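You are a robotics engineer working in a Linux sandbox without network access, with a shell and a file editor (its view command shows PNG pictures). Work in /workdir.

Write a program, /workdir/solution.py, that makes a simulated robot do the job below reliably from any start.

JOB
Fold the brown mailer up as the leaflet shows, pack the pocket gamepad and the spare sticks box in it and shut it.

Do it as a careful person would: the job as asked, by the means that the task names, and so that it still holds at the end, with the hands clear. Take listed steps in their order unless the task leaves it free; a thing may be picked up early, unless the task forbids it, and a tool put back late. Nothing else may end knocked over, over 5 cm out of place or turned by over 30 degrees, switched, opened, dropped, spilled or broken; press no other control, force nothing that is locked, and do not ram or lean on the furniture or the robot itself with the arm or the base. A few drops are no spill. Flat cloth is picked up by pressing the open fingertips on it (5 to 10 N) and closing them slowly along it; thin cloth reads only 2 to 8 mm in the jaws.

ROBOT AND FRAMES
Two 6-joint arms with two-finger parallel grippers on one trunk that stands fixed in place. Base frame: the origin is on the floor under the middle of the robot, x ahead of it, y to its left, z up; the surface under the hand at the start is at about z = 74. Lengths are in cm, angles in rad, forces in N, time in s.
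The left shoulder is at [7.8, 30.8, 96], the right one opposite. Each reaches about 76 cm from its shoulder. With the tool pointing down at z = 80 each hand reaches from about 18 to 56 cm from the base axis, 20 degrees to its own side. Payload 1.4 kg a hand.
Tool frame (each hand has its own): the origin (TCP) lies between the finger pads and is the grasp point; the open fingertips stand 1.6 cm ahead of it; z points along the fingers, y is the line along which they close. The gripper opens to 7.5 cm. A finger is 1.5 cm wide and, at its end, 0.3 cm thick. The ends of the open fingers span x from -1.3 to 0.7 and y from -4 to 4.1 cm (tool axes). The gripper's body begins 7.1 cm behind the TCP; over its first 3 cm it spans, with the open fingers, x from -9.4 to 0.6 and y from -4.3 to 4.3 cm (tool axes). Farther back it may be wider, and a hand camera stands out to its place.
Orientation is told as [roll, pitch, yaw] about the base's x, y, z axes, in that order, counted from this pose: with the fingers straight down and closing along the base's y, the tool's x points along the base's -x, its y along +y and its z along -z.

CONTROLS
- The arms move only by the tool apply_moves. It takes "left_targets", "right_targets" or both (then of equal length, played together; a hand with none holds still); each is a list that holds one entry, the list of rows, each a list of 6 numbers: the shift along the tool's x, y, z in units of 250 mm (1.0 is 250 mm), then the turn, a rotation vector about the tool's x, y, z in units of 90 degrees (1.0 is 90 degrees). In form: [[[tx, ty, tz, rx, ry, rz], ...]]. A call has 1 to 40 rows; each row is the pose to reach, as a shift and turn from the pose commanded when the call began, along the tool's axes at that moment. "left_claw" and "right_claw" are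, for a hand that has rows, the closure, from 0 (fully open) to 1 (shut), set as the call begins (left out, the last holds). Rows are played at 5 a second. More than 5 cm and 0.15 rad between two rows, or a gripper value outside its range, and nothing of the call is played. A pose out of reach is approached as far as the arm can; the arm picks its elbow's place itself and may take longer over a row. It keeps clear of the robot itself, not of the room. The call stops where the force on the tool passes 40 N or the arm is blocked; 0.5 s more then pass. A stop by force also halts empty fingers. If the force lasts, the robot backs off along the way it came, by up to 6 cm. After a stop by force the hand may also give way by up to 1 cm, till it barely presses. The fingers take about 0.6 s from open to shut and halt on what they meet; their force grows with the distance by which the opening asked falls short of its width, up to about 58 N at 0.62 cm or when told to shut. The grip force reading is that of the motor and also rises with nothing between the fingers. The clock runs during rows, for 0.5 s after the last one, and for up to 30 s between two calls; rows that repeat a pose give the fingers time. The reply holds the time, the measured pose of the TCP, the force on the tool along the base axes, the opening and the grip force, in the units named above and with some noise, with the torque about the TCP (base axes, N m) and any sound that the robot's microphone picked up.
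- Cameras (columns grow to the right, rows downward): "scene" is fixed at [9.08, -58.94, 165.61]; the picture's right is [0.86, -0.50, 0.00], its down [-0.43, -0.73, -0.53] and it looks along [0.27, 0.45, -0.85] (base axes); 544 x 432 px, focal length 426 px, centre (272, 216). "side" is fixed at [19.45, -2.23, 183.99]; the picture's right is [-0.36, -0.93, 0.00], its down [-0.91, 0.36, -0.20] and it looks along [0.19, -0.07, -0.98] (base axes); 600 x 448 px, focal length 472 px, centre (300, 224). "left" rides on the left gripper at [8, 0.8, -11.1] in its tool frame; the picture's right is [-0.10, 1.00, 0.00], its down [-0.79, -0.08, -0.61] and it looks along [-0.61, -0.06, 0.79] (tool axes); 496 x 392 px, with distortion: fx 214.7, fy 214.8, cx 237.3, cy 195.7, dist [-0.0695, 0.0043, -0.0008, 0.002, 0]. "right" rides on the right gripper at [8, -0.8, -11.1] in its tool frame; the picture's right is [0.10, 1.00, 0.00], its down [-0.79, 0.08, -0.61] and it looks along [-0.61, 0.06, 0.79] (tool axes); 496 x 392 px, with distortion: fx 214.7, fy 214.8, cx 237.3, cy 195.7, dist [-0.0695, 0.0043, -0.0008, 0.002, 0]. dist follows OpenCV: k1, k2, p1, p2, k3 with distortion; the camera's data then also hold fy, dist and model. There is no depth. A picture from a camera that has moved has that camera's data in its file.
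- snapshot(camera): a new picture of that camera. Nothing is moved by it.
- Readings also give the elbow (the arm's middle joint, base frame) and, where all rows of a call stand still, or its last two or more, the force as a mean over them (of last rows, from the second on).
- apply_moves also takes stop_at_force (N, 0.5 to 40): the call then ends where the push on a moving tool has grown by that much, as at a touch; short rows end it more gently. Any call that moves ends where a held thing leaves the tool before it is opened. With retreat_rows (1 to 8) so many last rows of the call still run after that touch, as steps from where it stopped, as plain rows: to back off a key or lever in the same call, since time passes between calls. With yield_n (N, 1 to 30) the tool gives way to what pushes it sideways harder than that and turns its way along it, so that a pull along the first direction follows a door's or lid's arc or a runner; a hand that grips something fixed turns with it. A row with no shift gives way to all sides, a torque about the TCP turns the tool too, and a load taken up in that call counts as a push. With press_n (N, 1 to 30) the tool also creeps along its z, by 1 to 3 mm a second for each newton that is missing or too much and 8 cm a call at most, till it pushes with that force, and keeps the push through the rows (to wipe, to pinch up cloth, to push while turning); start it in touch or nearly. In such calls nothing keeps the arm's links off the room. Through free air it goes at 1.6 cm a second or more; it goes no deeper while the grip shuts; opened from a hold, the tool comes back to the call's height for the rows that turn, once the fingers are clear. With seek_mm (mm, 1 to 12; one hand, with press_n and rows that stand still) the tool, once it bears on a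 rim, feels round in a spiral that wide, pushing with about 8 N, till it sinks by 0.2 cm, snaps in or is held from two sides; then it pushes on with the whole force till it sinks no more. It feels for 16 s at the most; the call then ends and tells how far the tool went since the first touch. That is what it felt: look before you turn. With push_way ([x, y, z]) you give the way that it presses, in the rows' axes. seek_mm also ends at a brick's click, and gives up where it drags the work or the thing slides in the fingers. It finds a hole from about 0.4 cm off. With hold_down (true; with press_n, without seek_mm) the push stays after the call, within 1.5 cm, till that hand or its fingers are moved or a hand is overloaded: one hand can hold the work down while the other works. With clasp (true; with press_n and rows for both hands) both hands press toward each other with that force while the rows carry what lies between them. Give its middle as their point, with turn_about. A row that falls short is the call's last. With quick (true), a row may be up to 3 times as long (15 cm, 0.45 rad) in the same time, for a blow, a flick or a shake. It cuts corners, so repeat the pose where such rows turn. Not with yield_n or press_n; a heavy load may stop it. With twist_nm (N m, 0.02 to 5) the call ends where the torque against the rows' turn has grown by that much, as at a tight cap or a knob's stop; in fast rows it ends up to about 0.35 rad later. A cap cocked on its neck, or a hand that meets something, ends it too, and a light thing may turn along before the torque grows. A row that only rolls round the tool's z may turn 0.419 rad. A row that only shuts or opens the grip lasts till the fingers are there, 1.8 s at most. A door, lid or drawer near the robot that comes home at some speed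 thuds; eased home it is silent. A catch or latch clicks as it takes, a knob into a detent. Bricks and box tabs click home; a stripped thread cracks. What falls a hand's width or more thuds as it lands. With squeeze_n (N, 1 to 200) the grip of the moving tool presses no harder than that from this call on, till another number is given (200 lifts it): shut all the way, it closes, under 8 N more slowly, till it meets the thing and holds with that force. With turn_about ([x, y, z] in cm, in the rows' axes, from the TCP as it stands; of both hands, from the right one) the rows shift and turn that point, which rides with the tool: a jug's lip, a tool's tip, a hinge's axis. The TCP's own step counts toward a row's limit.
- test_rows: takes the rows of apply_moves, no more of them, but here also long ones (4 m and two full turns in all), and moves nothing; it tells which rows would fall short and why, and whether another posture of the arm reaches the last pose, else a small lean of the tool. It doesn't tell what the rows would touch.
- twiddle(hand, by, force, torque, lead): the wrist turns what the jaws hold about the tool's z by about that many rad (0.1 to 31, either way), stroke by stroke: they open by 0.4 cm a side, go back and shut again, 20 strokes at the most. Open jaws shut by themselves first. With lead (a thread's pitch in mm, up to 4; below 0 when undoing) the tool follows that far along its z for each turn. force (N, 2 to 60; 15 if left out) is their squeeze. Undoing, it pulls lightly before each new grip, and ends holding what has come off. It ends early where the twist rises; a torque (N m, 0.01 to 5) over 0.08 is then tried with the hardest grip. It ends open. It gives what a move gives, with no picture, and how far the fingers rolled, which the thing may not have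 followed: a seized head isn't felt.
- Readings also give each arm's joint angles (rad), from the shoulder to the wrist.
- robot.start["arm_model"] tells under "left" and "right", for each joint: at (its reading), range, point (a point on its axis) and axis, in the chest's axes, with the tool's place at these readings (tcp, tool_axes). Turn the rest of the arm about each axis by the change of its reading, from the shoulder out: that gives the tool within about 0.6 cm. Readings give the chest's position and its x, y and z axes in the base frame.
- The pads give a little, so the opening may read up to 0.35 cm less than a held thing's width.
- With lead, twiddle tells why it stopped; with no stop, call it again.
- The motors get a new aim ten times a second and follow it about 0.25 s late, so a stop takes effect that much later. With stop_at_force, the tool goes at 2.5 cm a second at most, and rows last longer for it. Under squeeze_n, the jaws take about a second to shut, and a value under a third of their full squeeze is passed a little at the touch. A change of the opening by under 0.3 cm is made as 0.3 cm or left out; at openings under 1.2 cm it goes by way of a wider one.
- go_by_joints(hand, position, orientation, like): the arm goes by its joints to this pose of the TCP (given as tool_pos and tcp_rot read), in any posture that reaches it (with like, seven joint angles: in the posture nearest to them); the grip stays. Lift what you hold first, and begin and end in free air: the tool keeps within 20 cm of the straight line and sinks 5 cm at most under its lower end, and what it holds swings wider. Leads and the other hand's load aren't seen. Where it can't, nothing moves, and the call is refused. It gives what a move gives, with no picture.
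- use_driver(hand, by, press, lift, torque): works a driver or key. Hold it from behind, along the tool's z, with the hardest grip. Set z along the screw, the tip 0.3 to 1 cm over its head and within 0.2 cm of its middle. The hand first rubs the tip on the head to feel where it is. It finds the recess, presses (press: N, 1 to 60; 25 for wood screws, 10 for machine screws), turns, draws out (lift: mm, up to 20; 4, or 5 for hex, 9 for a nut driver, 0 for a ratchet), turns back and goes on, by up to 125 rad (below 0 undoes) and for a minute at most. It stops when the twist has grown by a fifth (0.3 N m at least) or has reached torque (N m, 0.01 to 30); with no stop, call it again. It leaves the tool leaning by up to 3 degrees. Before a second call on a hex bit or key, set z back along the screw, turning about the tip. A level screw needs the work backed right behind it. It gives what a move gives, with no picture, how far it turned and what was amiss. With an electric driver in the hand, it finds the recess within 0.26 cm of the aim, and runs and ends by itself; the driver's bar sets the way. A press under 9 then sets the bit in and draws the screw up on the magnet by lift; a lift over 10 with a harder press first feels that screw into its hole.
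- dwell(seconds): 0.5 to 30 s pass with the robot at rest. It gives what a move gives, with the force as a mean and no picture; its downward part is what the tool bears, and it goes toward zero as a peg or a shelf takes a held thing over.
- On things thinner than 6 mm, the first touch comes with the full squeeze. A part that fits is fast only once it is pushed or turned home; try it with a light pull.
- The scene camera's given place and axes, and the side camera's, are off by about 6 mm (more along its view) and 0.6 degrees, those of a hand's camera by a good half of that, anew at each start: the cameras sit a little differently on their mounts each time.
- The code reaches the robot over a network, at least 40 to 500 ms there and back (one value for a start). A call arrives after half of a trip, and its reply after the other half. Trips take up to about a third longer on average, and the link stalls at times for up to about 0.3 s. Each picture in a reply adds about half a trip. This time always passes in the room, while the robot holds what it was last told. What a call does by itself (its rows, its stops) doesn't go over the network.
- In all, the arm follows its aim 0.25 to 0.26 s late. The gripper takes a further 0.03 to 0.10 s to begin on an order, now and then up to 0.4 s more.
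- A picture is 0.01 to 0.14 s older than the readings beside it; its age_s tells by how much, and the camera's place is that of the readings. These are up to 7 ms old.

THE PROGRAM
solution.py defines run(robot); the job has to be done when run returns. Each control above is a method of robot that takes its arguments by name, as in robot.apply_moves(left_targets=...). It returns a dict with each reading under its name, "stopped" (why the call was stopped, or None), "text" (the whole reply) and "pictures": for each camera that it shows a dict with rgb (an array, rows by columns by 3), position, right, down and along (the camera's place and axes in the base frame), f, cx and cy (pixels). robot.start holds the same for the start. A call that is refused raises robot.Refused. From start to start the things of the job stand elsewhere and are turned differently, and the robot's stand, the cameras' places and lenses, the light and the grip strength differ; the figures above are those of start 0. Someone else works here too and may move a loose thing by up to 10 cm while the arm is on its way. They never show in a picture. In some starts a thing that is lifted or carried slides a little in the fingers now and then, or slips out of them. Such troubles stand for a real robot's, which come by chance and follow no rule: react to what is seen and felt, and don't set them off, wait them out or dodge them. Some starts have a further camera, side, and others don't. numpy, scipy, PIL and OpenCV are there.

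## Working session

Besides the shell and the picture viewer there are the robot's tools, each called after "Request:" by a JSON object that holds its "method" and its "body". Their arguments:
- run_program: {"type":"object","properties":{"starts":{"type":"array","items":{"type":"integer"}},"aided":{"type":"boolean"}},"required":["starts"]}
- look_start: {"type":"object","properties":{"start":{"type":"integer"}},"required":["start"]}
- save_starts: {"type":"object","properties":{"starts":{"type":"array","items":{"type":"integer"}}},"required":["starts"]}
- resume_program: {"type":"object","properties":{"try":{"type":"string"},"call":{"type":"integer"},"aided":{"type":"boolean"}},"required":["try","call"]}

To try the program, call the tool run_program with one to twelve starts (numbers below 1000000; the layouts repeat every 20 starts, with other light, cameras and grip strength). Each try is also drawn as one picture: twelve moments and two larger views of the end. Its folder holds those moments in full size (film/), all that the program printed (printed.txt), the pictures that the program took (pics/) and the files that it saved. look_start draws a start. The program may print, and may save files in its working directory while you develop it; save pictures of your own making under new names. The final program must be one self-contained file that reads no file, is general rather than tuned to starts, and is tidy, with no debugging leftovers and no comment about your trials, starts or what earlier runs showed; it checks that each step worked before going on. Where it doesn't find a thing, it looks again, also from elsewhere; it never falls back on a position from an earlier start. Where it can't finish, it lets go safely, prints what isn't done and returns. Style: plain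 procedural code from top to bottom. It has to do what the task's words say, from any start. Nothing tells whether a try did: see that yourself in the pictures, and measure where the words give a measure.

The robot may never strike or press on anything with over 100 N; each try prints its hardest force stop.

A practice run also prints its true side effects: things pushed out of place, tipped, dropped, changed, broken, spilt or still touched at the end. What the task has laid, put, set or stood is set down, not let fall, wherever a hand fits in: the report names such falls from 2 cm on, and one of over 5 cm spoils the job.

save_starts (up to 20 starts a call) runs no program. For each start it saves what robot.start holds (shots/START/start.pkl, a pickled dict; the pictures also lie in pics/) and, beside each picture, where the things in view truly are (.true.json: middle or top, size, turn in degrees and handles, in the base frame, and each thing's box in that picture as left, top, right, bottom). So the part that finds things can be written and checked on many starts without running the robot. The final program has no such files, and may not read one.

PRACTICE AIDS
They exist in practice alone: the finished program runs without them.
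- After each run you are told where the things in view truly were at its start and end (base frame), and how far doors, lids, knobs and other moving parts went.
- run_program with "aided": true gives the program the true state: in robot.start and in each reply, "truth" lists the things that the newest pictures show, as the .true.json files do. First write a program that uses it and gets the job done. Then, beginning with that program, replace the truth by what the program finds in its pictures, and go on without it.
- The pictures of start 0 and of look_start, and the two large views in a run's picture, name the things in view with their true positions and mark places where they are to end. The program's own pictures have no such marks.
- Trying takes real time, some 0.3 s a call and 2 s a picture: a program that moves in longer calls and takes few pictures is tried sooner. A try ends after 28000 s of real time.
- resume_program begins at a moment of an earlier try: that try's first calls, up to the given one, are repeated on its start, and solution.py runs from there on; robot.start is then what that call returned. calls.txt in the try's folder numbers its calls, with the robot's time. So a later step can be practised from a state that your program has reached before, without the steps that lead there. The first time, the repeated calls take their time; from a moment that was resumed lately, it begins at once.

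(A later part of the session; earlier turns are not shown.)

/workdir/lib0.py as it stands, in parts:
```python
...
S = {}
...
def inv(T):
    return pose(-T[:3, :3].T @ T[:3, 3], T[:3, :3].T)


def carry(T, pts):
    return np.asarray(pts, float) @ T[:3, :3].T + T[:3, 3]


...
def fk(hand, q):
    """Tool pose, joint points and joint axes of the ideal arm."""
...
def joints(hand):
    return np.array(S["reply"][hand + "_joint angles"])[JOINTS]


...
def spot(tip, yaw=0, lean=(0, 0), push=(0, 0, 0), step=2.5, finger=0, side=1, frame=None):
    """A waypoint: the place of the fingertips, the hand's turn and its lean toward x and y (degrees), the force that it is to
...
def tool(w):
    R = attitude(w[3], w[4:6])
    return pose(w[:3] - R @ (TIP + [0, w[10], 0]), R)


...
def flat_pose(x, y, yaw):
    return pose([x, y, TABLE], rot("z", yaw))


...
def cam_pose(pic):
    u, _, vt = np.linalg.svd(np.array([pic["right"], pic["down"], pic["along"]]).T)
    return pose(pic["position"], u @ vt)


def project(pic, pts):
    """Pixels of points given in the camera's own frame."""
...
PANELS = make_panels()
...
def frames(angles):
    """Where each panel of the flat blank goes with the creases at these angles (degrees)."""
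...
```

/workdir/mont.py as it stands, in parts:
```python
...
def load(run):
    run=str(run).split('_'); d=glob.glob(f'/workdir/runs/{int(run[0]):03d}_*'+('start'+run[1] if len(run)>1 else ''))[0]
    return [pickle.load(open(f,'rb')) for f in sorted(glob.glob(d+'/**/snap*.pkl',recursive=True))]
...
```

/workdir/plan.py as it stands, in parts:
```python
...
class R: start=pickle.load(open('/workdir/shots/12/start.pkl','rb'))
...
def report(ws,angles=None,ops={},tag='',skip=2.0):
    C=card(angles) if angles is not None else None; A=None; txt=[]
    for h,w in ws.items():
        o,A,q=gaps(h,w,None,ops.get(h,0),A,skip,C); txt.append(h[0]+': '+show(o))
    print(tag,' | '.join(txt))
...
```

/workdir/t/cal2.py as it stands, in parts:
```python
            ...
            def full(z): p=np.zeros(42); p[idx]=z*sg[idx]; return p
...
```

```bash
cd /workdir && for f in e4 e11 e17 e21 e25; do echo "=== $f"; cat src/$f.py; done; cat mock.py; cat st.py; cat mont.py
```

```text
=== e4


def run(robot):
    begin(robot)
    b = truth_of(robot.start)[0]
    box = np.array([b[0], b[1], b[3]])
    B = flat_pose(*box)
    views = {h: [] for h in HANDS}
    for h in HANDS:
        jump(h, tool((25, 40 * SIDE[h], 92)))
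    for h in HANDS:
        s = SIDE[h]
        for p, yaw, pitch, roll in [((2, 6, 12), 0, 0, 0), ((0, 6, 8), -80, -25, 0), ((3, 12, 7), -30, 15, -25), ((-3, 0, 8), -50, 5, 25), ((10, 3, 7), -20, -30, -20), ((-4, 12, 6), 20, 0, -30)]:
            T = B @ tool((p[0], p[1] * s, p[2]), yaw * s, pitch, roll * s)
            jump(h, T)
            send({h: [S["told"][h]]}, {})
            pic = snap(h, "cal")["pictures"][h]
            seen, ok, e, _ = flat_fit(pic, inv(cam_pose(pic)) @ B, (35, 30, 25, 18, 12, 8, 5, 3, 2, 2, 2))
            views[h].append(dict(q=joints(h), lean=leaning(h), pic=pic, seen=seen, lag=joints(h) - S["told"][h]))
            print(ok.sum(), np.degrees(views[h][-1]["lag"]))
        jump(h, tool((28, 25 * s, 88)))
    print(calibrate(views, box))
    print(S["errors"], S["box"], S["mount"])
    mark("cal")
    B = S["box"]
    # tracking test and touch heights
    for h in HANDS:
        s = SIDE[h]
        move({h: [B @ tool((0, 5 * s, 5))]}, {h: 1})
        tell("free")
        for p in [(2, 5, 5), (2, 7, 5), (2, 7, 3), (0, 7, 3), (0, 6.5, 3), (0, 6.5, 1.5)]:
            move({h: [B @ tool((p[0], p[1] * s, p[2]))]})
            print(p, off_goal(h), np.degrees(joints(h) - S["aim"][h]))
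        for z in (0.9, 0.6, 0.3, 0, -0.3, -0.8, -1.5):
            move({h: [B @ tool((0, 6.5 * s, z))]}, rest=1)
            print(z, carry(inv(B) @ where(h), TIP), S["reply"][h + "_contact_force"])
        snap(h, "touch")
        move({h: [B @ tool((0, 6.5 * s, 3)), B @ tool((0, 20 * s, 10))]})
    mark("touched")
=== e11


def look(tag):
    snap("scene"); S["reply"] = S["robot"].dwell(seconds=0.5); tell(tag)


def run(robot):
    restore(robot)
    move({"right": [spot((6, 16, 12), 80, side=-1)]}, {"right": 1})
    raise_lid("right")
    move({"right": [spot((6, 20, 16), 70, side=-1), spot((0, 18, 8), -60, side=-1)]})
    look("up")
    mark("up")
    if ang("back") < 35:
        return
    true_box()
    slide(np.array([36.5, -1, 0]))
    look("slid"); true_box()
    move({"left": [spot((0, 20, 10), -60)]})
    mark("slid")
    print(crack_wall("right", -1, 5, 42))
    move({"right": [spot((-2, 18, 14), -60, side=-1), spot((2, 20, 17), 70, side=-1)]}, {"right": 1})
    look("front"); true_box()
    mark("front")
    crease_back("right")
    look("end")
    mark("back")
=== e17


def look(tag):
    snap("scene"); S["reply"] = S["robot"].dwell(seconds=0.5); tell(tag); true_box()


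def run(robot):
    restore(robot)
    S["angles"] = dict(back=41, front=14)
    crease_front("right")
    look("front"); mark("front")
    crease_back("right")
    look("back"); mark("back")
    grip_lid("left"); true_box()
    fold_ear("right", 1); true_box()
    fold_ear("right", -1)
    let_go("left", 10)
    look("earsR"); mark("earsR")
    grip_lid("right"); true_box()
    fold_ear("left", 1); true_box()
    fold_ear("left", -1)
    right_front("left")
    look("earsL"); mark("earsL")
    roll_side("left"); true_box()
    press_ridge("left")
    let_go("right", 10)
    look("sideL"); mark("sideL")
    grip_lid("left"); true_box()
    roll_side("right"); true_box()
    press_ridge("right")
    let_go("left", 10)
    travel({h: beside(h) for h in HANDS})
    look("sideR"); mark("sideR")
=== e21


THINGS = {"pocket gamepad": (46.7, 22.2, -157), "spare sticks box": (45.4, -32, -119)}


def look(tag):
    r = snap("scene"); S["reply"] = S["robot"].dwell(seconds=0.5); tell(tag); true_box()
    for t in r["truth"]:
        if t["name"] in THINGS:
            THINGS[t["name"]] = (*t["centre"][:2], t["yaw"])
            print("   ", t["name"], fm(carry(inv(flat_pose(*S["box"])), t["centre"])), t["yaw"] - S["box"][2], t["tilt"])


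def run(robot):
    restore(robot)
    for h in HANDS:
        if h == "right":
            grip_lid("left"); true_box()
        raise_side(h)
        latch_side(h); true_box()
        if not S["clicks"]:
            gather_side(h)
            latch_side(h); true_box()
        press_ridge(h)
        let_go(other(h), 10); true_box()
        if h == "left":
            mark("sideL")
    travel({h: beside(h) for h in HANDS})
    look("sides"); mark("sides")
    if ang("outerL") < 70 or ang("outerR") < 70:
        return
    print(pick("left", THINGS["pocket gamepad"], 5.0)); true_box()
    put_in("left", 0.4, 2.2, 0, 5.0)
    push_back("left", 2.2)
    look("gamepad"); mark("gamepad")
    print(pick("right", THINGS["spare sticks box"], 4.5, -1.2)); true_box()
    put_in("right", -2.2, 5.5, 13, 4.5)
    travel({"right": beside("right", S["goal"]["right"])})
    look("packed"); mark("packed")
    grip_lid("left"); true_box()
    fold_tuck("right")
    fold_wing("right")
    let_go("left", 10)
    look("wingR"); mark("wingR")
    hold_ridge("right"); true_box()
    fold_wing("left")
    look("wingL"); mark("wingL")
    shut_lid("left")
    lift_off(["right"])
    travel({h: beside(h, S["goal"][h]) for h in HANDS})
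    look("end")
=== e25


THINGS = {"pocket gamepad": (46.7, 22.2, -157), "spare sticks box": (45.4, -32, -119)}


def look(tag):
    r = snap("scene"); S["reply"] = S["robot"].dwell(seconds=0.5); tell(tag); true_box()
    for t in r["truth"]:
        if t["name"] in THINGS:
            THINGS[t["name"]] = (*t["centre"][:2], t["yaw"])
            print("   ", t["name"], fm(carry(inv(flat_pose(*S["box"])), t["centre"])), t["yaw"] - S["box"][2], t["tilt"])


def run(robot):
    restore(robot)
    globals()["MOCK_W"] = 4.5
    print(pick("right", THINGS["spare sticks box"], 4.5)); true_box()
    put_in("right", 1.5, 4.0, -16, 4.5); true_box()
    push_forward("right", 4.0)
    look("sticks"); mark("sticks")
    globals()["MOCK_W"] = 5.0
    print(pick("left", THINGS["pocket gamepad"], 5.0)); true_box()
    put_in("left", 2.0, 1.8, -17, 5.0, 0.9)
    travel({"left": beside("left", S["goal"]["left"])})
    look("packed"); mark("packed")
    hold_ridge("right"); true_box()
    fold_wing("left"); true_box()
    pinch_wing("left")
    leave_ridge("right"); true_box()
    hold_ridge("left"); true_box()
    fold_wing("right"); true_box()
    pinch_wing("right"); true_box()
    mark("wings")
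    fold_tuck("right"); true_box()
    mark("tuck")
    shut_lid("right")
    travel({h: beside(h, S["goal"][h]) for h in HANDS})
    look("end")
import sys; sys.path.insert(0,'/workdir'); import plan
import os,pickle,numpy as np,io,contextlib,inspect
import solution as P
from solution import *
os.makedirs('/tmp/mk',exist_ok=True); os.chdir('/tmp/mk')
ideal={h:[] for h in HANDS}
_jf=P.joints_for
def jf(h,T,q0=None):
    q,m=_jf(h,T,q0)
    if sys._getframe(1).f_code.co_name in('move','jump'): ideal[h].append(true_pose(h,q)), ideal[h].append(q)
    return q,m
P.joints_for=jf
_tf=lambda h,q:true_pose(h,q)
class Mock:
    class Refused(Exception): pass
    def __init__(s):
        s.r0=pickle.load(open('/workdir/shots/12/start.pkl','rb')); s._n=1; s.t=0
        if hasattr(P,'SAVED'): S.update(pickle.loads(zlib.decompress(base64.b64decode(SAVED))))
        s.q={h:S['told'][h].copy() for h in HANDS}; s.open={h:7.5 if S.get('opening') is None else S['opening'][h] for h in HANDS}; s.trace=[]; s.real=[]
        s.now={h:_jf(h,tool(S['goal'][h]),S['aim'][h])[0] for h in HANDS}
        s.start=s.reply()
    def box(s): return S['box']
    def extra(s):
        st=[f for f in inspect.stack(0) if f.filename.endswith('solution.py') and f.function not in ('send','move','<listcomp>')]
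        return dict(box=np.array(s.box()),angles=dict(S.get('angles',{})),who='<'.join('%s:%d'%(f.function,f.lineno) for f in st[:2]),pushing={h:np.linalg.norm(S['goal'][h][6:9])>0 or s.was[h] for h in HANDS})
    def reply(s):
        s.was={h:np.linalg.norm(S['goal'][h][6:9])>0 for h in HANDS}
        r=dict(s.r0); r.update(time_s=s.t,text='',truth=[dict(name='brown mailer',centre=[*s.box()[:2],74],yaw=s.box()[2]-90,tilt=0)]); s._n+=1; s.t+=0.3
        for h in HANDS: r[h+'_joint angles']=np.insert(s.now[h],2,0); r[h+'_opening']=s.open[h]
        return r
    def flush(s,ex):
        n=max(len(v) for v in ideal.values())//2
        for i in range(n):
            for h in HANDS:
                if 2*i<len(ideal[h]): s.now[h]=ideal[h][2*i+1]
            s.real.append((s._n,dict(s.now),dict(s.open),ex))
        for h in HANDS: ideal[h].clear()
    def apply_moves(s,**a):
        rows={}; ex=s.extra()
        for h in HANDS:
            if h+'_claw' in a: s.open[h]=7.5*(1-a[h+"_claw"]) if a.get("squeeze_n",200)>100 or a[h+"_claw"]<1 else getattr(P,"MOCK_W",7.0)
            if h+'_targets' in a:
                T0=fk(h,s.q[h])[0]; rows[h]=[]; q=s.q[h]
                for r in a[h+'_targets'][0]:
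                    q,m=ik(h,T0@pose(np.array(r[:3])*25,expm(np.array(r[3:])*np.pi/2)),q); rows[h].append(q)
        for i in range(len(next(iter(rows.values())))):
            for h in rows: s.q[h]=rows[h][i]
            s.t+=0.2; s.trace.append((s._n,dict(s.q),dict(s.open),ex))
        s.t+=0.5; s.flush(ex)
        return s.reply()
    def go_by_joints(s,hand,position,orientation,like):
        ex=s.extra(); s.q[hand]=np.array(like)[JOINTS]; s.t+=1.5; s.trace.append((s._n,dict(s.q),dict(s.open),ex)); s.flush(ex); return s.reply()
    def dwell(s,seconds): s.t+=seconds; return s.reply()
    def snapshot(s,camera): return s.reply()
m=Mock()
buf=io.StringIO()
try:
    with contextlib.redirect_stdout(buf): P.run(m)
except Exception:
    print(buf.getvalue()[-300:]); raise
print('mock ok: time %.0f calls %d'%(m.t,m._n))
import geo,lib0
lib0.S.update(S); cards={}; bad={}
def note(key,d,*w):
    if d<bad.get(key,(9,))[0]: bad[key]=(round(float(d),1),*map(str,w))
for n,q,op,ex in m.trace:
    n=(n,ex['who']); C={h:geo.cloud(h,q[h],op[h]) for h in HANDS}
    for h in HANDS:
        d,k=geo.trunk_gap(C[h])
        if d<1.4: note((n,h+' trunk'),d,k)
    d,a,b=geo.arm_gap(C['left'],C['right'])
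    if d<2: note((n,'cmd arms'),d,a,b)
for n,q,op,ex in m.real:
    n=(n,ex['who']); T={h:true_pose(h,q[h]) for h in HANDS}; C={h:geo.cloud(h,q[h],op[h],T[h]) for h in HANDS}
    key=(tuple(ex['box']),tuple(sorted(ex['angles'].items())))
    if key not in cards: lib0.S['box']=ex['box']; cards[key]=plan.card(ex['angles'])
    for h in HANDS:
        A=C[h]; z=carry(inv(T[h]),A[0])[:,2]; k=z<-1.2
        if ex['angles']:
            if ex['pushing'][h]: k=z<-4
            d,a,b=geo.arm_gap((A[0][k],A[1][k]),cards[key])
            if d<0.7: note((n,h+' card'),d,a,b)
        k=z<-3; i=np.argmin(A[0][k,2])
        if A[0][k,2][i]<75.3: note((n,h+' table'),A[0][k,2][i]-74,A[1][k][i])
    d,a,b=geo.arm_gap(C['left'],C['right'])
    if d<2: note((n,'arms'),d,a,b)
for k,v in sorted(bad.items()): print('  NEAR',*k[0],k[1],*v)
import sys,glob,pickle,zlib,base64
run=sys.argv[1].split('_')
d=glob.glob(f'/workdir/runs/{int(run[0]):03d}_*'+('start'+run[1] if len(run)>1 else ''))[0]
b=open(d+f'/state_{sys.argv[2]}.pkl','rb').read()
s=pickle.loads(b); print(d,'call',s['_n'],'t',s['_t'])
open('/workdir/src/saved.py','w').write('\n\nSAVED = "%s"\n'%base64.b64encode(zlib.compress(b)).decode())
import sys,pickle,glob,cv2,numpy as np
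def load(run):
    run=str(run).split('_'); d=glob.glob(f'/workdir/runs/{int(run[0]):03d}_*'+('start'+run[1] if len(run)>1 else ''))[0]
    return [pickle.load(open(f,'rb')) for f in sorted(glob.glob(d+'/**/snap*.pkl',recursive=True))]
def mont(ims,cols,out='/workdir/t/a.png',size=None):
    if size is None: size=(ims[0].shape[1],ims[0].shape[0])
    ims=[cv2.resize(i,size,interpolation=cv2.INTER_CUBIC if size[0]>i.shape[1] else cv2.INTER_AREA) for i in ims]
    while len(ims)%cols: ims.append(np.zeros_like(ims[0]))
    cv2.imwrite(out,np.vstack([np.hstack(ims[i:i+cols]) for i in range(0,len(ims),cols)]))
if __name__=='__main__':
    L=load(sys.argv[1]); cols=int(sys.argv[2]); sc=float(sys.argv[3])
    idx=range(len(L)) if len(sys.argv)<5 else eval('np.r_['+sys.argv[4]+']')
    ims=[]
    for i in idx:
        im=L[i]['pic']['rgb'][:,:,::-1].copy()
        im=(255*(im/255.)**0.8).astype(np.uint8)
        im=cv2.resize(im,(int(496*sc),int(392*sc)),interpolation=cv2.INTER_CUBIC if sc>=1 else cv2.INTER_AREA)
        cv2.putText(im,f"{i} {L[i]['cam'][0]} {L[i]['tag']}",(4,16),0,0.5,(0,255,255),1)
        ims.append(im)
    mont(ims,cols)
```

```bash
cd /workdir && python3 t/lay.py; cat t/top.py; ls t; cat shots/0/pics/*scene.true.json | head -c 5000
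```

```text
0 [34.0, -6.4] 12.0 pad ([46.7, 14.8], -161.0, array([17., 18.])) sticks ([49.3, -37.7], -107.0, array([  8., -34.]))
1 [38.1, -2.0] -25.0 pad ([49.6, 25.4], -104.0, array([-1., 30.])) sticks ([53.9, -32.0], -121.0, array([ 27., -21.]))
2 [27.3, 9.7] -13.0 pad ([41.6, 34.6], 82.0, array([ 8., 27.])) sticks ([40.7, -21.1], -69.0, array([ 20., -27.]))
3 [32.8, -2.6] -9.0 pad ([52.0, 27.9], 0.0, array([14., 33.])) sticks ([52.6, -31.2], -73.0, array([ 24., -25.]))
4 [36.6, 8.2] -5.0 pad ([54.1, 38.7], 122.0, array([15., 32.])) sticks ([49.7, -18.0], -78.0, array([ 15., -25.]))
5 [34.6, -3.9] 9.0 pad ([52.9, 24.1], 139.0, array([22., 25.])) sticks ([51.3, -30.2], -90.0, array([ 12., -29.]))
6 [35.6, -0.5] -13.0 pad ([49.4, 23.7], -87.0, array([ 8., 27.])) sticks ([54.7, -34.4], -104.0, array([ 26., -29.]))
7 [24.5, 4.5] -7.0 pad ([39.0, 28.8], -94.0, array([11., 26.])) sticks ([42.5, -26.8], -122.0, array([ 22., -29.]))
8 [30.5, -8.3] 12.0 pad ([45.3, 20.2], 141.0, array([20., 25.])) sticks ([45.1, -37.2], -70.0, array([  8., -31.]))
9 [33.0, -2.5] 23.0 pad ([54.3, 24.2], 72.0, array([30., 16.])) sticks ([53.6, -34.3], -108.0, array([  7., -37.]))
10 [34.0, 16.7] 7.0 pad ([45.3, 39.8], -54.0, array([14., 22.])) sticks ([47.5, -12.3], -97.0, array([ 10., -30.]))
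11 [29.2, -4.8] -27.0 pad ([46.8, 22.1], 4.0, array([ 3., 32.])) sticks ([45.8, -38.5], -86.0, array([ 30., -22.]))
12 [32.8, -0.5] 3.0 pad ([43.8, 21.8], -158.0, array([12., 22.])) sticks ([45.4, -32.0], -119.0, array([ 11., -32.]))
13 [40.9, 4.9] -4.0 pad ([54.0, 25.6], 118.0, array([12., 22.])) sticks ([54.8, -21.9], -82.0, array([ 16., -26.]))
14 [32.4, 6.5] -10.0 pad ([48.9, 26.4], -73.0, array([13., 22.])) sticks ([49.4, -21.7], -83.0, array([ 22., -25.]))
15 [28.4, -1.4] 32.0 pad ([43.1, 25.2], -94.0, array([27., 15.])) sticks ([43.7, -27.6], -105.0, array([ -1., -30.]))
16 [42.1, 11.4] -19.0 pad ([57.1, 39.0], -34.0, array([ 5., 31.])) sticks ([58.4, -20.0], -87.0, array([ 26., -24.]))
17 [28.5, 13.4] 1.0 pad ([48.2, 31.8], 142.0, array([20., 18.])) sticks ([47.9, -12.1], -92.0, array([ 19., -26.]))
18 [28.4, 1.3] -35.0 pad ([43.6, 31.4], -162.0, array([-5., 33.])) sticks ([47.0, -27.1], -96.0, array([ 32., -13.]))
19 [33.3, 7.1] 6.0 pad ([50.5, 32.4], -11.0, array([20., 23.])) sticks ([51.0, -17.7], -86.0, array([ 15., -27.]))
import sys; sys.path.insert(0,'/workdir')
import pickle,json,cv2,numpy as np
from lib0 import *
def top(pic,sc=4,x=(5,85),y=(-50,60),z=74):
    xs=np.arange(x[1],x[0],-1/sc); ys=np.arange(y[1],y[0],-1/sc)
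    X,Y=np.meshgrid(xs,ys,indexing='ij'); P=np.stack([X,Y,np.full_like(X,z)],-1)
    uv=project(pic,carry(inv(cam_pose(pic)),P)).astype(np.float32)
    return cv2.remap(pic['rgb'],uv[...,0]-.5,uv[...,1]-.5,cv2.INTER_LINEAR)
if __name__=='__main__':
  ims=[]
  for i in range(20):
    r=pickle.load(open(f'/workdir/shots/{i}/start.pkl','rb'))
    im=top(r['pictures']['side'])[:,:,::-1].copy()
    px=lambda P:np.c_[(60-P[:,1])*4,(85-P[:,0])*4].astype(np.int32)
    for box,ang,col in (((29,0,0),{},(0,0,255)),((36.5,0,0),{'back':43},(0,255,0))):
        F=frames(ang)
        for n in PANELS:
            o=np.c_[np.array(PANELS[n][3]),np.zeros(len(PANELS[n][3]))]
            cv2.polylines(im,[px(carry(flat_pose(*box)@F[n],o))],True,col,1)
    cv2.putText(im,str(i),(5,20),0,.7,(255,255,255),2)
    ims.append(im)
  cv2.imwrite('/workdir/t/a.png',np.vstack([np.hstack(ims[i:i+4]) for i in range(0,20,4)]))
a.png
avg.npy
b.png
cal.pkl
cal1.py
cal2.py
col.py
finger.py
fit1.py
lay.py
p1.py
p2.py
p3.py
p4.py
p5.py
p6.py
p7.py
probe.py
probe2.py
rect.py
shape.py
stiff.py
tips.py
top.py
{"time_s": 0.0, "things": [{"name": "brown mailer", "centre": [34.0, -6.4, 74.1], "size": [19.6, 11.3, 0.3], "yaw": -78.0, "tilt": 0, "foot_top_z": [74.0, 74.3], "box": [208, 176, 293, 229]}, {"name": "pocket gamepad", "centre": [46.7, 14.8, 74.8], "size": [12.0, 5.0, 1.7], "yaw": -161.0, "tilt": 0, "foot_top_z": [74.0, 75.7], "box": [235, 120, 271, 151]}, {"name": "brown mailer inside", "top": [34.4, -6.3, 74.3], "size": [15.2, 8.6], "yaw": -78.0}, {"name": "spare sticks box", "centre": [49.3, -37.7, 75.0], "size": [7.0, 4.5, 2.0], "yaw": -107.0, "tilt": 0, "foot_top_z": [74.0, 76.0], "box": [360, 265, 390, 288]}, {"name": "battery cell", "centre": [46.3, -54.4, 74.9], "size": [4.4, 1.0, 1.0], "yaw": -90.0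, "tilt": 0, "foot_top_z": [74.4, 75.4]}, {"name": "battery cell", "centre": [50.3, -54.4, 74.9], "size": [4.4, 1.0, 1.0], "yaw": -90.0, "tilt": 0, "foot_top_z": [74.4, 75.4]}, {"name": "inner parts tray", "centre": [51.5, -54.4, 74.4], "size": [11.6, 16.4, 0.9], "yaw": -90.0, "tilt": 0, "foot_top_z": [74.0, 74.9]}, {"name": "lower shell", "centre": [48.0, -72.0, 75.8], "size": [15.3, 8.9, 2.0], "yaw": -90.0, "tilt": 0, "foot_top_z": [74.8, 76.8], "box": [441, 392, 511, 432]}, {"name": "speaker", "centre": [53.7, -54.4, 74.9], "size": [1.8, 1.8, 1.0], "yaw": -90.0, "tilt": 0, "foot_top_z": [74.4, 75.4]}, {"name": "brown mailer left inner wall", "centre": [29.9, 13.1, 74.1], "handles": [[29.4, 15.3, 74.1]], "moves": "turns", "axis": [0.98, 0.21, 0.0], "pivot": [30.5, 10.0, 74.1], "now": 0.0, "shut_open": [90.0, 0.0], "box": [180, 148, 224, 182]}, {"name": "rumble motor", "centre": [57.1, -57.0, 75.4], "size": [2.0, 2.0, 2.0], "yaw": -90.0, "tilt": 0, "foot_top_z": [74.4, 76.4]}, {"name": "rumble motor", "centre": [57.1, -51.8, 75.4], "size": [2.0, 2.0, 2.0], "yaw": -90.0, "tilt": 0, "foot_top_z": [74.4, 76.4]}, {"name": "brown mailer left wall top", "centre": [30.6, 9.7, 74.1], "moves": "turns", "axis": [0.98, 0.21, 0.0], "pivot": [30.7, 9.4, 74.1], "now": 0.0, "shut_open": [90.0, 0.0], "box": [192, 161, 226, 184]}, {"name": "brown mailer right inner wall", "centre": [38.1, -25.9, 74.1], "handles": [[38.5, -28.2, 74.1]], "moves": "turns", "axis": [-0.98, -0.21, 0.0], "pivot": [37.4, -22.9, 74.1], "now": 0.0, "shut_open": [90.0, 0.0], "box": [304, 243, 330, 263]}, {"name": "brown mailer left outer wall", "centre": [31.3, 6.3, 74.1], "moves": "turns", "axis": [0.98, 0.21, 0.0], "pivot": [32.0, 3.2, 74.1], "now": -0.0, "shut_open": [90.0, 0.0], "box": [192, 161, 242, 199]},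 {"name": "direction pad", "centre": [46.7, -86.9, 75.4], "size": [2.6, 2.6, 2.1], "yaw": -90.0, "tilt": 0, "foot_top_z": [74.4, 76.5]}]}
```

```bash
cd /workdir && python3 t/top.py && python3 -c "
import cv2; im=cv2.imread('t/a.png'); print(im.shape)"
```

```text
(1600, 1760, 3)
```

View /workdir/t/a.png

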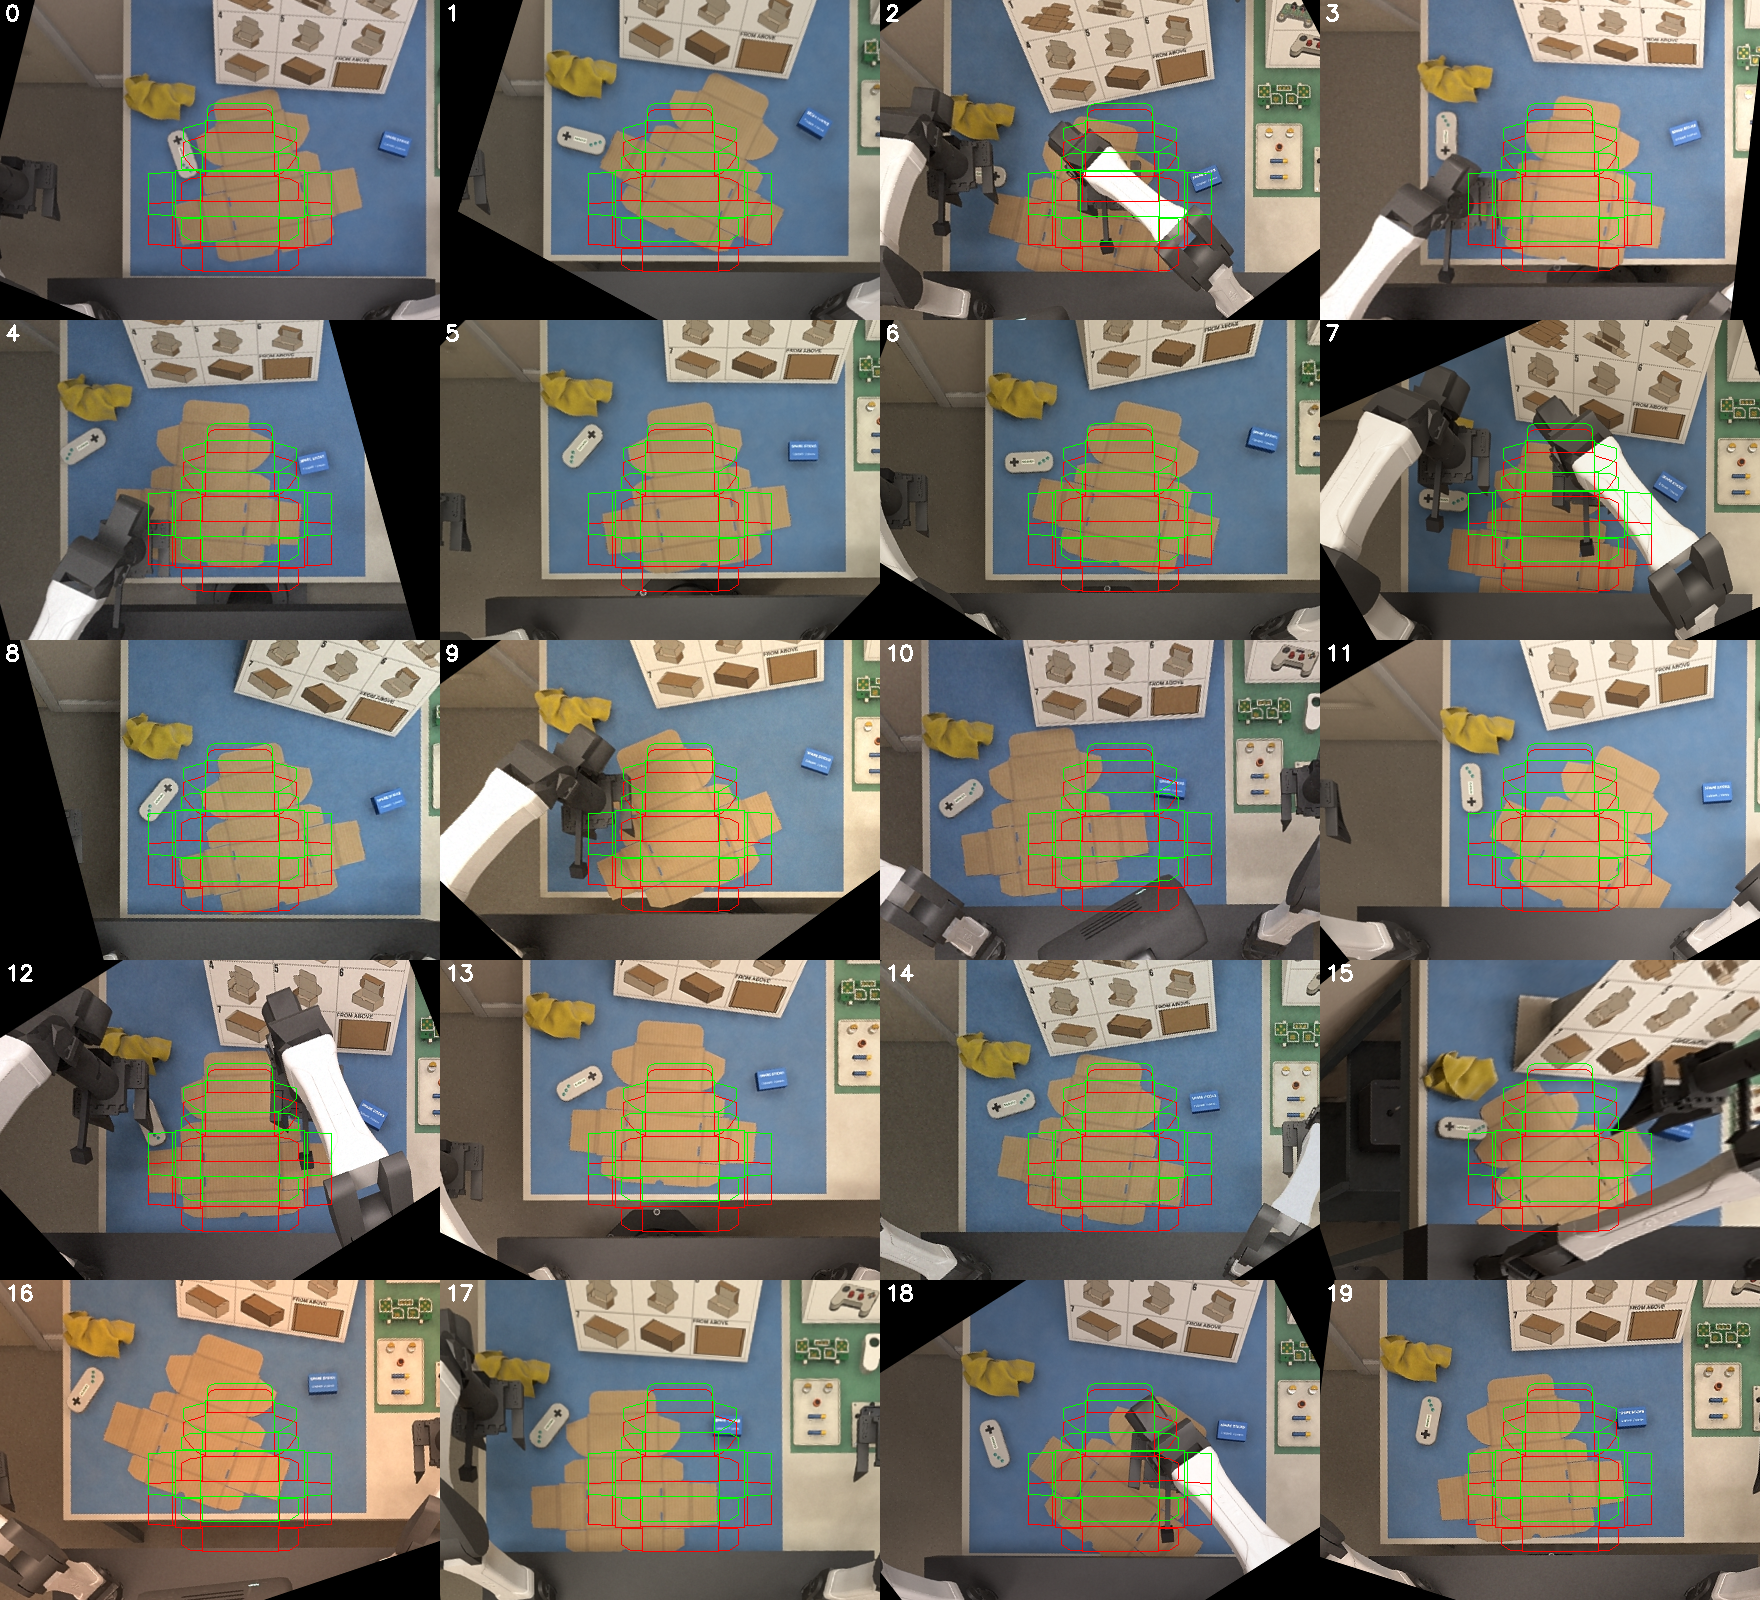

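```bash
cd /workdir && cat plan.py | head -60; cat geo.py | head -70; python3 - <<'E'
import pickle,numpy as np,cv2
ims=[]
for h in ('left','right'):
    A=np.array([pickle.load(open(f'/workdir/shots/{i}/start.pkl','rb'))['pictures'][h]['rgb'] for i in range(20)])
    ims.append(np.hstack([np.percentile(A,85,0).astype(np.uint8),A[12]]))
cv2.imwrite('/workdir/t/a.png',np.vstack(ims)[:,:,::-1])
for i in range(20):
    r=pickle.load(open(f'/workdir/shots/{i}/start.pkl','rb'))
    print(i,r['left_tool_pos'],r['right_tool_pos'],r['chest position'],list(r['pictures']), round(r['pictures']['left']['f'],1), r['pictures']['left']['rgb'].shape)
E
```

```text
import pickle, numpy as np, cv2, itertools
import lib0 as L, geo
from lib0 import *
np.set_printoptions(precision=1,suppress=True,linewidth=200)
class R: start=pickle.load(open('/workdir/shots/12/start.pkl','rb'))
begin(R); S['box']=np.array([35.,0,0])
for h in HANDS: S['errors'][h]=S['errors'][h]*0
_pp={}
def panel_pts(n,d=0.35):
    if n not in _pp:
        o=np.array(PANELS[n][3],np.float32); lo,hi=o.min(0),o.max(0)
        g=np.array([(x,y) for x in np.linspace(lo[0],hi[0],int((hi[0]-lo[0])/d)+2) for y in np.linspace(lo[1],hi[1],int((hi[1]-lo[1])/d)+2)])
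        g=g[[cv2.pointPolygonTest(o,(float(x),float(y)),True)>-0.02 for x,y in g]]
        _pp[n]=np.c_[g,np.full(len(g),0.15)]
    return _pp[n]
def card(angles):
    F=frames(angles); B=flat_pose(*S['box']); P=[];N=[]
    for n in PANELS:
        p=carry(B@F[n],panel_pts(n)); P.append(p); N+=[n]*len(p)
    return np.vstack(P),np.array(N)
def arm(h,w,op=0.0,cmd=False):
    q,m=ik(h,tool(w))
    if cmd:
        T,p,a=fk(h,q); q=q+np.cross(a,carry(T,TIP+[0,w[10],0])-p)@w[6:9]/100/STIFFNESS
    lim=S['arm'][h]['range']; margin=np.degrees(np.minimum(q-lim[:,0],lim[:,1]-q)); 
    return q,m,margin,geo.cloud(h,q,op)
def gaps(h,w,angles=None,op=0.0,other=None,skip=2.0,C=None):
    q,m,margin,A=arm(h,w,op)
    out={'reach':(-m if m>0.1 else margin.min()/5,'J%d'%margin.argmin())}
    out['trunk']=geo.trunk_gap(A)
    T=tool(w); depth=1.6-carry(inv(T),A[0])[:,2]
    far=depth>skip
    k=np.argmin(np.where(depth>4,A[0][:,2],99)); out['table']=(A[0][k,2]-74.3,A[1][k])
    if angles is not None or C is not None:
        C=card(angles) if C is None else C
        d,a,b=geo.arm_gap((A[0][far],A[1][far]),C); out['card']=(d-0.15,a+'/'+b)
    if other is not None:
        d,a,b=geo.arm_gap(A,other); out['arms']=(d-1,a+'/'+b)
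    return out,A,q
def show(out): return ' '.join('%s %.1f %s'%(k,v[0],v[1]) for k,v in out.items() if v[0]<3)
def report(ws,angles=None,ops={},tag='',skip=2.0):
    C=card(angles) if angles is not None else None; A=None; txt=[]
    for h,w in ws.items():
        o,A,q=gaps(h,w,None,ops.get(h,0),A,skip,C); txt.append(h[0]+': '+show(o))
    print(tag,' | '.join(txt))
def draw(ws,angles,ops={},views=((-90,0),(0,0),(-90,89),(-135,30)),sc=9,centre=None):
    P=[card(angles)[0]]; names=card(angles)[1]; ids=np.array([list(PANELS).index(n) for n in names])
    col=[np.c_[60+ids*37%60,130+ids*53%70,190+ids*29%50]]
    for h,w in ws.items():
        A=arm(h,w,ops.get(h,0))[3]; P.append(A[0]); k=np.array([sum(map(ord,n))*31%70 for n in A[1]])
        col.append(np.c_[k+(170 if h=='left' else 40),k+70,k+(40 if h=='left' else 170)])
    P=np.vstack(P)-(np.r_[S['box'][:2],84] if centre is None else centre); col=np.vstack(col); ims=[]
    for az,el in views:
        a,e=np.radians([az,el]); r=np.array([np.cos(a),np.sin(a),0]); f=np.array([-np.sin(a)*np.cos(e),np.cos(a)*np.cos(e),-np.sin(e)]); u=np.cross(r,f)
        im=np.full((340,460,3),255,np.uint8)
        for i in np.argsort(-P@f): cv2.circle(im,(int(230+sc*P[i]@r),int(200-sc*P[i]@u)),2,tuple(int(c) for c in col[i]),-1)
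        ims.append(im)
    return np.hstack(ims)
def save(ims): cv2.imwrite('/workdir/t/a.png',np.vstack(ims))

import numpy as np
from scipy.spatial import ConvexHull, cKDTree
import lib0 as L
from lib0 import pose,carry,inv,fk,S,rot
def surf(V,d=0.5):
    V=np.array(V,float); out=[]
    for t in ConvexHull(V).simplices:
        a,b,c=V[t]; n=int(max(np.linalg.norm(a-b),np.linalg.norm(a-c),np.linalg.norm(b-c))/d)+1
        i,j=np.meshgrid(np.arange(n+1),np.arange(n+1)); k=i+j<=n
        out.append(a+np.outer(i[k]/n,b-a)+np.outer(j[k]/n,c-a))
    P=np.vstack(out); _,u=np.unique(np.round(P/(d*0.8)).astype(int),axis=0,return_index=True)
    return np.vstack([P[u],V])
def box(x,y,z): return [(a,b,c) for a in x for b in y for c in z]
def cyl(ax,c,r,lo,hi):
    t=np.arange(12)*np.pi/6; o=[]
    for e in (lo,hi):
        P=np.zeros((12,3)); P[:,(ax+1)%3]=r*np.cos(t); P[:,(ax+2)%3]=r*np.sin(t); P[:,ax]=e; o.append(P+c)
    return np.vstack(o)
FING=[[(.55,0,1.6),(-.5,0,1.6),(.55,.2,1.6),(-.5,.2,1.6),(.6,0,-1),(.6,.7,-1),(-2.5,0,-1),(-2.5,.3,-1)],
      [(.6,0,-1),(.6,.7,-1),(-2.5,0,-1),(-2.5,.3,-1),(.6,0,-5.2),(.6,2.5,-5.2),(-5.6,0,-5.2),(-5.6,2.2,-5.2)],
      box((-9,.6),(0,2.5),(-5.2,-6.3))]
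BODY={'plate':box((-8.6,-.3),(-4.2,4.2),(-6.8,-8.8)),'motor':cyl(2,(-4.4,0,0),2.9,-8.8,-19.3),
      'stick':box((-2,8.5),(-.5,.5),(-11.8,-12.8))}
def camera(h): return carry(pose((8.9,.8*L.SIDE[h],-12.2),rot('y',-37.6)),box((-1.25,1.25),(-1.25,1.25),(-1.25,1.25)))
L5={'j6':cyl(0,(0,0,-7.4),3,3.5,8.6),'j5':cyl(1,(0,0,0),3.1,-3.6,3.6),'neck':box((-1,4.5),(-3,3),(0,-4.5))}
FORE={'fore':box((0,22),(-3.2,3.2),(-2.3,2.3))}
_c={}
def pieces(h,q,opening=0.0,T=None):
    N,p,a=fk(h,q)
    G=np.eye(4) if T is None else T@inv(N)
    out={}
    for k,V in enumerate(FING):
        for s in (1,-1): out['f%d%+d'%(k,s)]=(N@pose((0,s*opening/2,0),np.diag([1,s,1])),V)
    for k,V in BODY.items(): out[k]=(N,V)
    out['cam'+h[0]]=(N,camera(h))
    x=a[4]*L.SIDE[h]; y=a[3]; F=pose(p[3],np.c_[x,y,np.cross(x,y)])
    for k,V in L5.items(): out[k]=(F,V)
    x=p[2]-p[3]; x/=np.linalg.norm(x); x=L.expm(a[3]*0.2)@x
    out['fore']=(pose(p[3],np.c_[x,y,np.cross(x,y)]),FORE['fore'])
    return {k:(G@F,V) for k,(F,V) in out.items()}
def cloud(h,q,opening=0.0,T=None):
    P=[];N=[]
    for k,(F,V) in pieces(h,q,opening,T).items():
        if k not in _c: _c[k]=surf(V,0.3 if k[:2]=='f0' else 0.6)
        P.append(carry(F,_c[k])); N+=[k]*len(_c[k])
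    return np.vstack(P),np.array(N)
def arm_gap(A,B):
    d,i=cKDTree(B[0]).query(A[0],distance_upper_bound=8); k=np.argmin(d)
    return (d[k],A[1][k],B[1][i[k]]) if np.isfinite(d[k]) else (8,'','')
TR=[16.0,78.5,85.3]
def trunk_gap(A,TR=TR):
    P=A[0]; d=np.hypot(np.maximum(P[:,0]-TR[0],0),np.maximum(np.maximum(TR[1]-P[:,2],P[:,2]-TR[2]),0)); k=np.argmin(d)
    return d[k],A[1][k]
0 [28.99, 41.6, 95.14] [27.62, -57.61, 95.57] [-0.0, 0.02, 96.01] ['scene', 'right', 'left', 'side'] 214.7 (392, 496, 3)
1 [27.09, 45.26, 95.13] [31.53, -54.31, 95.3] [0.02, 0.01, 96.0] ['scene', 'right', 'left', 'side'] 214.7 (392, 496, 3)
2 [29.53, 26.21, 97.35] [27.47, -1.94, 95.33] [0.0, -0.01, 96.0] ['scene', 'right', 'left', 'side'] 214.7 (392, 496, 3)
3 [31.63, 11.39, 98.38] [31.47, -54.15, 95.43] [0.01, -0.01, 96.01] ['scene', 'right', 'left', 'side'] 214.7 (392, 496, 3)
4 [28.88, 16.61, 99.49] [36.74, -46.52, 95.26] [-0.0, 0.01, 96.0] ['scene', 'right', 'left', 'side'] 214.7 (392, 496, 3)
5 [27.45, 44.31, 99.64] [24.82, -48.2, 100.31] [0.01, -0.01, 96.0] ['scene', 'right', 'left', 'side'] 214.7 (392, 496, 3)
6 [27.42, 45.06, 98.85] [31.53, -54.28, 95.37] [0.01, -0.01, 96.0] ['scene', 'right', 'left', 'side'] 214.7 (392, 496, 3)
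7 [36.22, 16.29, 95.36] [32.57, -7.29, 95.37] [0.01, -0.01, 96.01] ['scene', 'right', 'left', 'side'] 214.7 (392, 496, 3)
8 [29.23, 41.63, 95.16] [22.09, -50.25, 101.99] [-0.01, -0.0, 96.01] ['scene', 'right', 'left', 'side'] 214.7 (392, 496, 3)
9 [32.68, 6.99, 95.55] [30.95, -55.12, 95.49] [-0.0, 0.01, 95.99] ['scene', 'right', 'left', 'side'] 214.7 (392, 496, 3)
10 [18.47, 52.52, 102.74] [30.88, -37.88, 95.0] [0.01, -0.0, 96.01] ['scene', 'right', 'left', 'side'] 214.7 (392, 496, 3)
11 [28.82, 42.83, 95.1] [28.7, -56.94, 95.38] [-0.02, 0.02, 95.99] ['scene', 'right', 'left', 'side'] 214.7 (392, 496, 3)
12 [36.13, 16.6, 95.31] [35.85, -17.22, 95.31] [-0.0, 0.01, 95.99] ['scene', 'right', 'left', 'side'] 214.7 (392, 496, 3)
13 [25.05, 47.81, 98.84] [27.52, -44.65, 101.6] [-0.01, -0.02, 96.0] ['scene', 'right', 'left', 'side'] 214.7 (392, 496, 3)
14 [29.76, 55.79, 95.44] [27.98, -43.83, 95.13] [-0.01, 0.0, 95.98] ['scene', 'right', 'left', 'side'] 214.7 (392, 496, 3)
15 [32.61, 8.65, 95.29] [37.58, -20.7, 95.32] [0.01, 0.01, 96.0] ['scene', 'right', 'left', 'side'] 214.7 (392, 496, 3)
16 [22.26, 50.32, 100.4] [29.03, -41.68, 97.48] [-0.01, -0.01, 96.01] ['scene', 'right', 'left', 'side'] 214.7 (392, 496, 3)
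17 [36.64, 34.63, 95.3] [30.09, -39.28, 95.11] [0.01, -0.01, 95.99] ['scene', 'right', 'left', 'side'] 214.7 (392, 496, 3)
18 [31.87, 53.89, 95.48] [31.45, -9.35, 95.46] [-0.0, 0.01, 96.0] ['scene', 'right', 'left', 'side'] 214.7 (392, 496, 3)
19 [28.39, 57.38, 95.46] [28.63, -42.59, 95.0] [-0.0, -0.0, 96.01] ['scene', 'right', 'left', 'side'] 214.7 (392, 496, 3)
```

View /workdir/t/a.png

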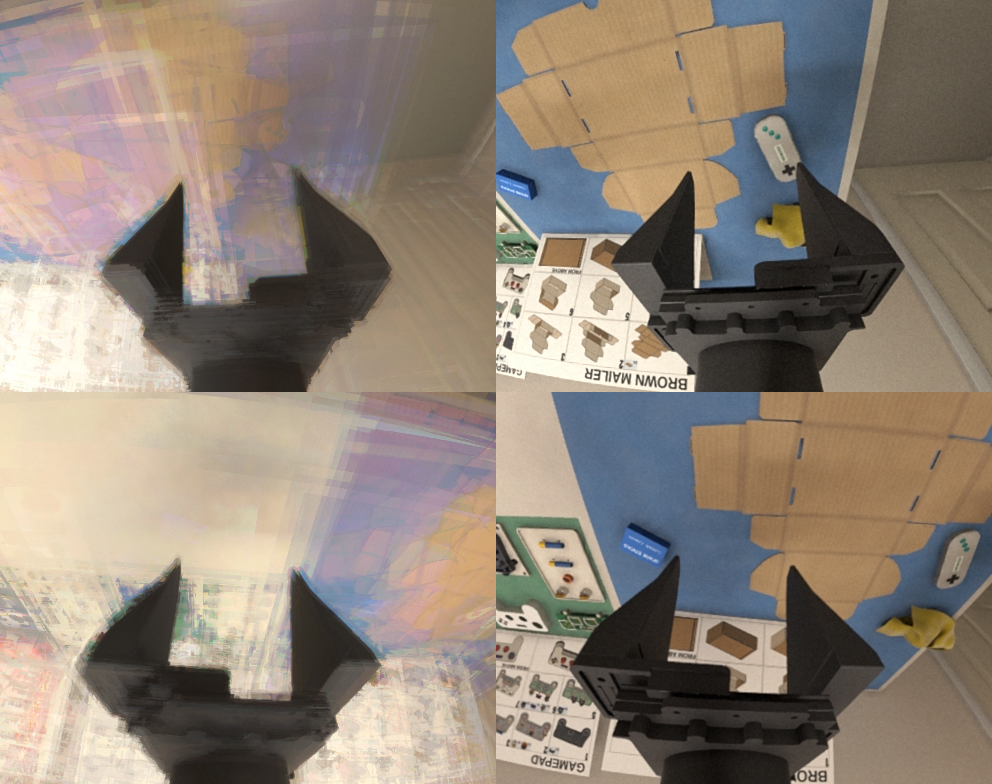

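```bash
cd /workdir && cat > t/p8.py <<'E'
import sys; sys.path.insert(0,'/workdir')
from plan import *
pic=R.start['pictures']['left']; h='left'
M=inv(fk(h,joints(h))[0])@cam_pose(pic)
S['box']=np.array([36.5,0,0])
def view(w,ang):
    C=inv(tool(w)@M)@flat_pose(*S['box']); im=np.full((392,496,3),(160,100,60),np.uint8); F=frames(ang)
    # easel foot line
    e=project(pic,carry(C,[(22,y,0) for y in range(-25,26,2)])); cv2.polylines(im,[e.astype(np.int32)],False,(255,255,255),1)
    L=[]
    for n in PANELS:
        o=np.c_[np.array(PANELS[n][3]),np.full(len(PANELS[n][3]),.15)]; Q=carry(C@F[n],o); L.append((-np.linalg.norm(Q.mean(0)),n,project(pic,Q)))
    for _,n,uv in sorted(L):
        cv2.fillPoly(im,[uv.astype(np.int32)],(100,150,200)); cv2.polylines(im,[uv.astype(np.int32)],True,(0,0,0),1)
    cv2.fillPoly(im,[np.array([(240,170),(160,262),(150,330),(190,392),(315,392),(350,320),(325,262)])],(30,30,30))
    return im
A=dict(front=85,back=82,frontL=85,backL=85)
B=dict(front=90,back=90,frontL=90,backL=90,frontR=90,backR=90,**{k+s:90 for k in('outer','top','inner') for s in 'LR'},wingL=92,wingR=92,lid=-17,tuck=59)
rows=[]
for c in [((-2,23,14),0,(-8,15)),((-2,22,18),-30,(0,25)),((0,18,20),-40,(5,25)),((0,16,20),-60,(0,30)),((-2,18,20),-25,(10,20))]:
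    w=spot(c[0],c[1],(c[2][0],c[2][1]))
    rows.append(np.hstack([view(w,a) for a in (dict(back=9),A,B)]))
    report({'left':w},A,tag=str(c))
im=np.vstack(rows); cv2.imwrite('/workdir/t/a.png',cv2.resize(im,None,fx=.6,fy=.6,interpolation=cv2.INTER_AREA))
E
python3 t/p8.py
```

```text
((-2, 23, 14), 0, (-8, 15)) l: 
((-2, 22, 18), -30, (0, 25)) l: 
((0, 18, 20), -40, (5, 25)) l: 
((0, 16, 20), -60, (0, 30)) l: 
((-2, 18, 20), -25, (10, 20)) l: reach 2.2 J3
```

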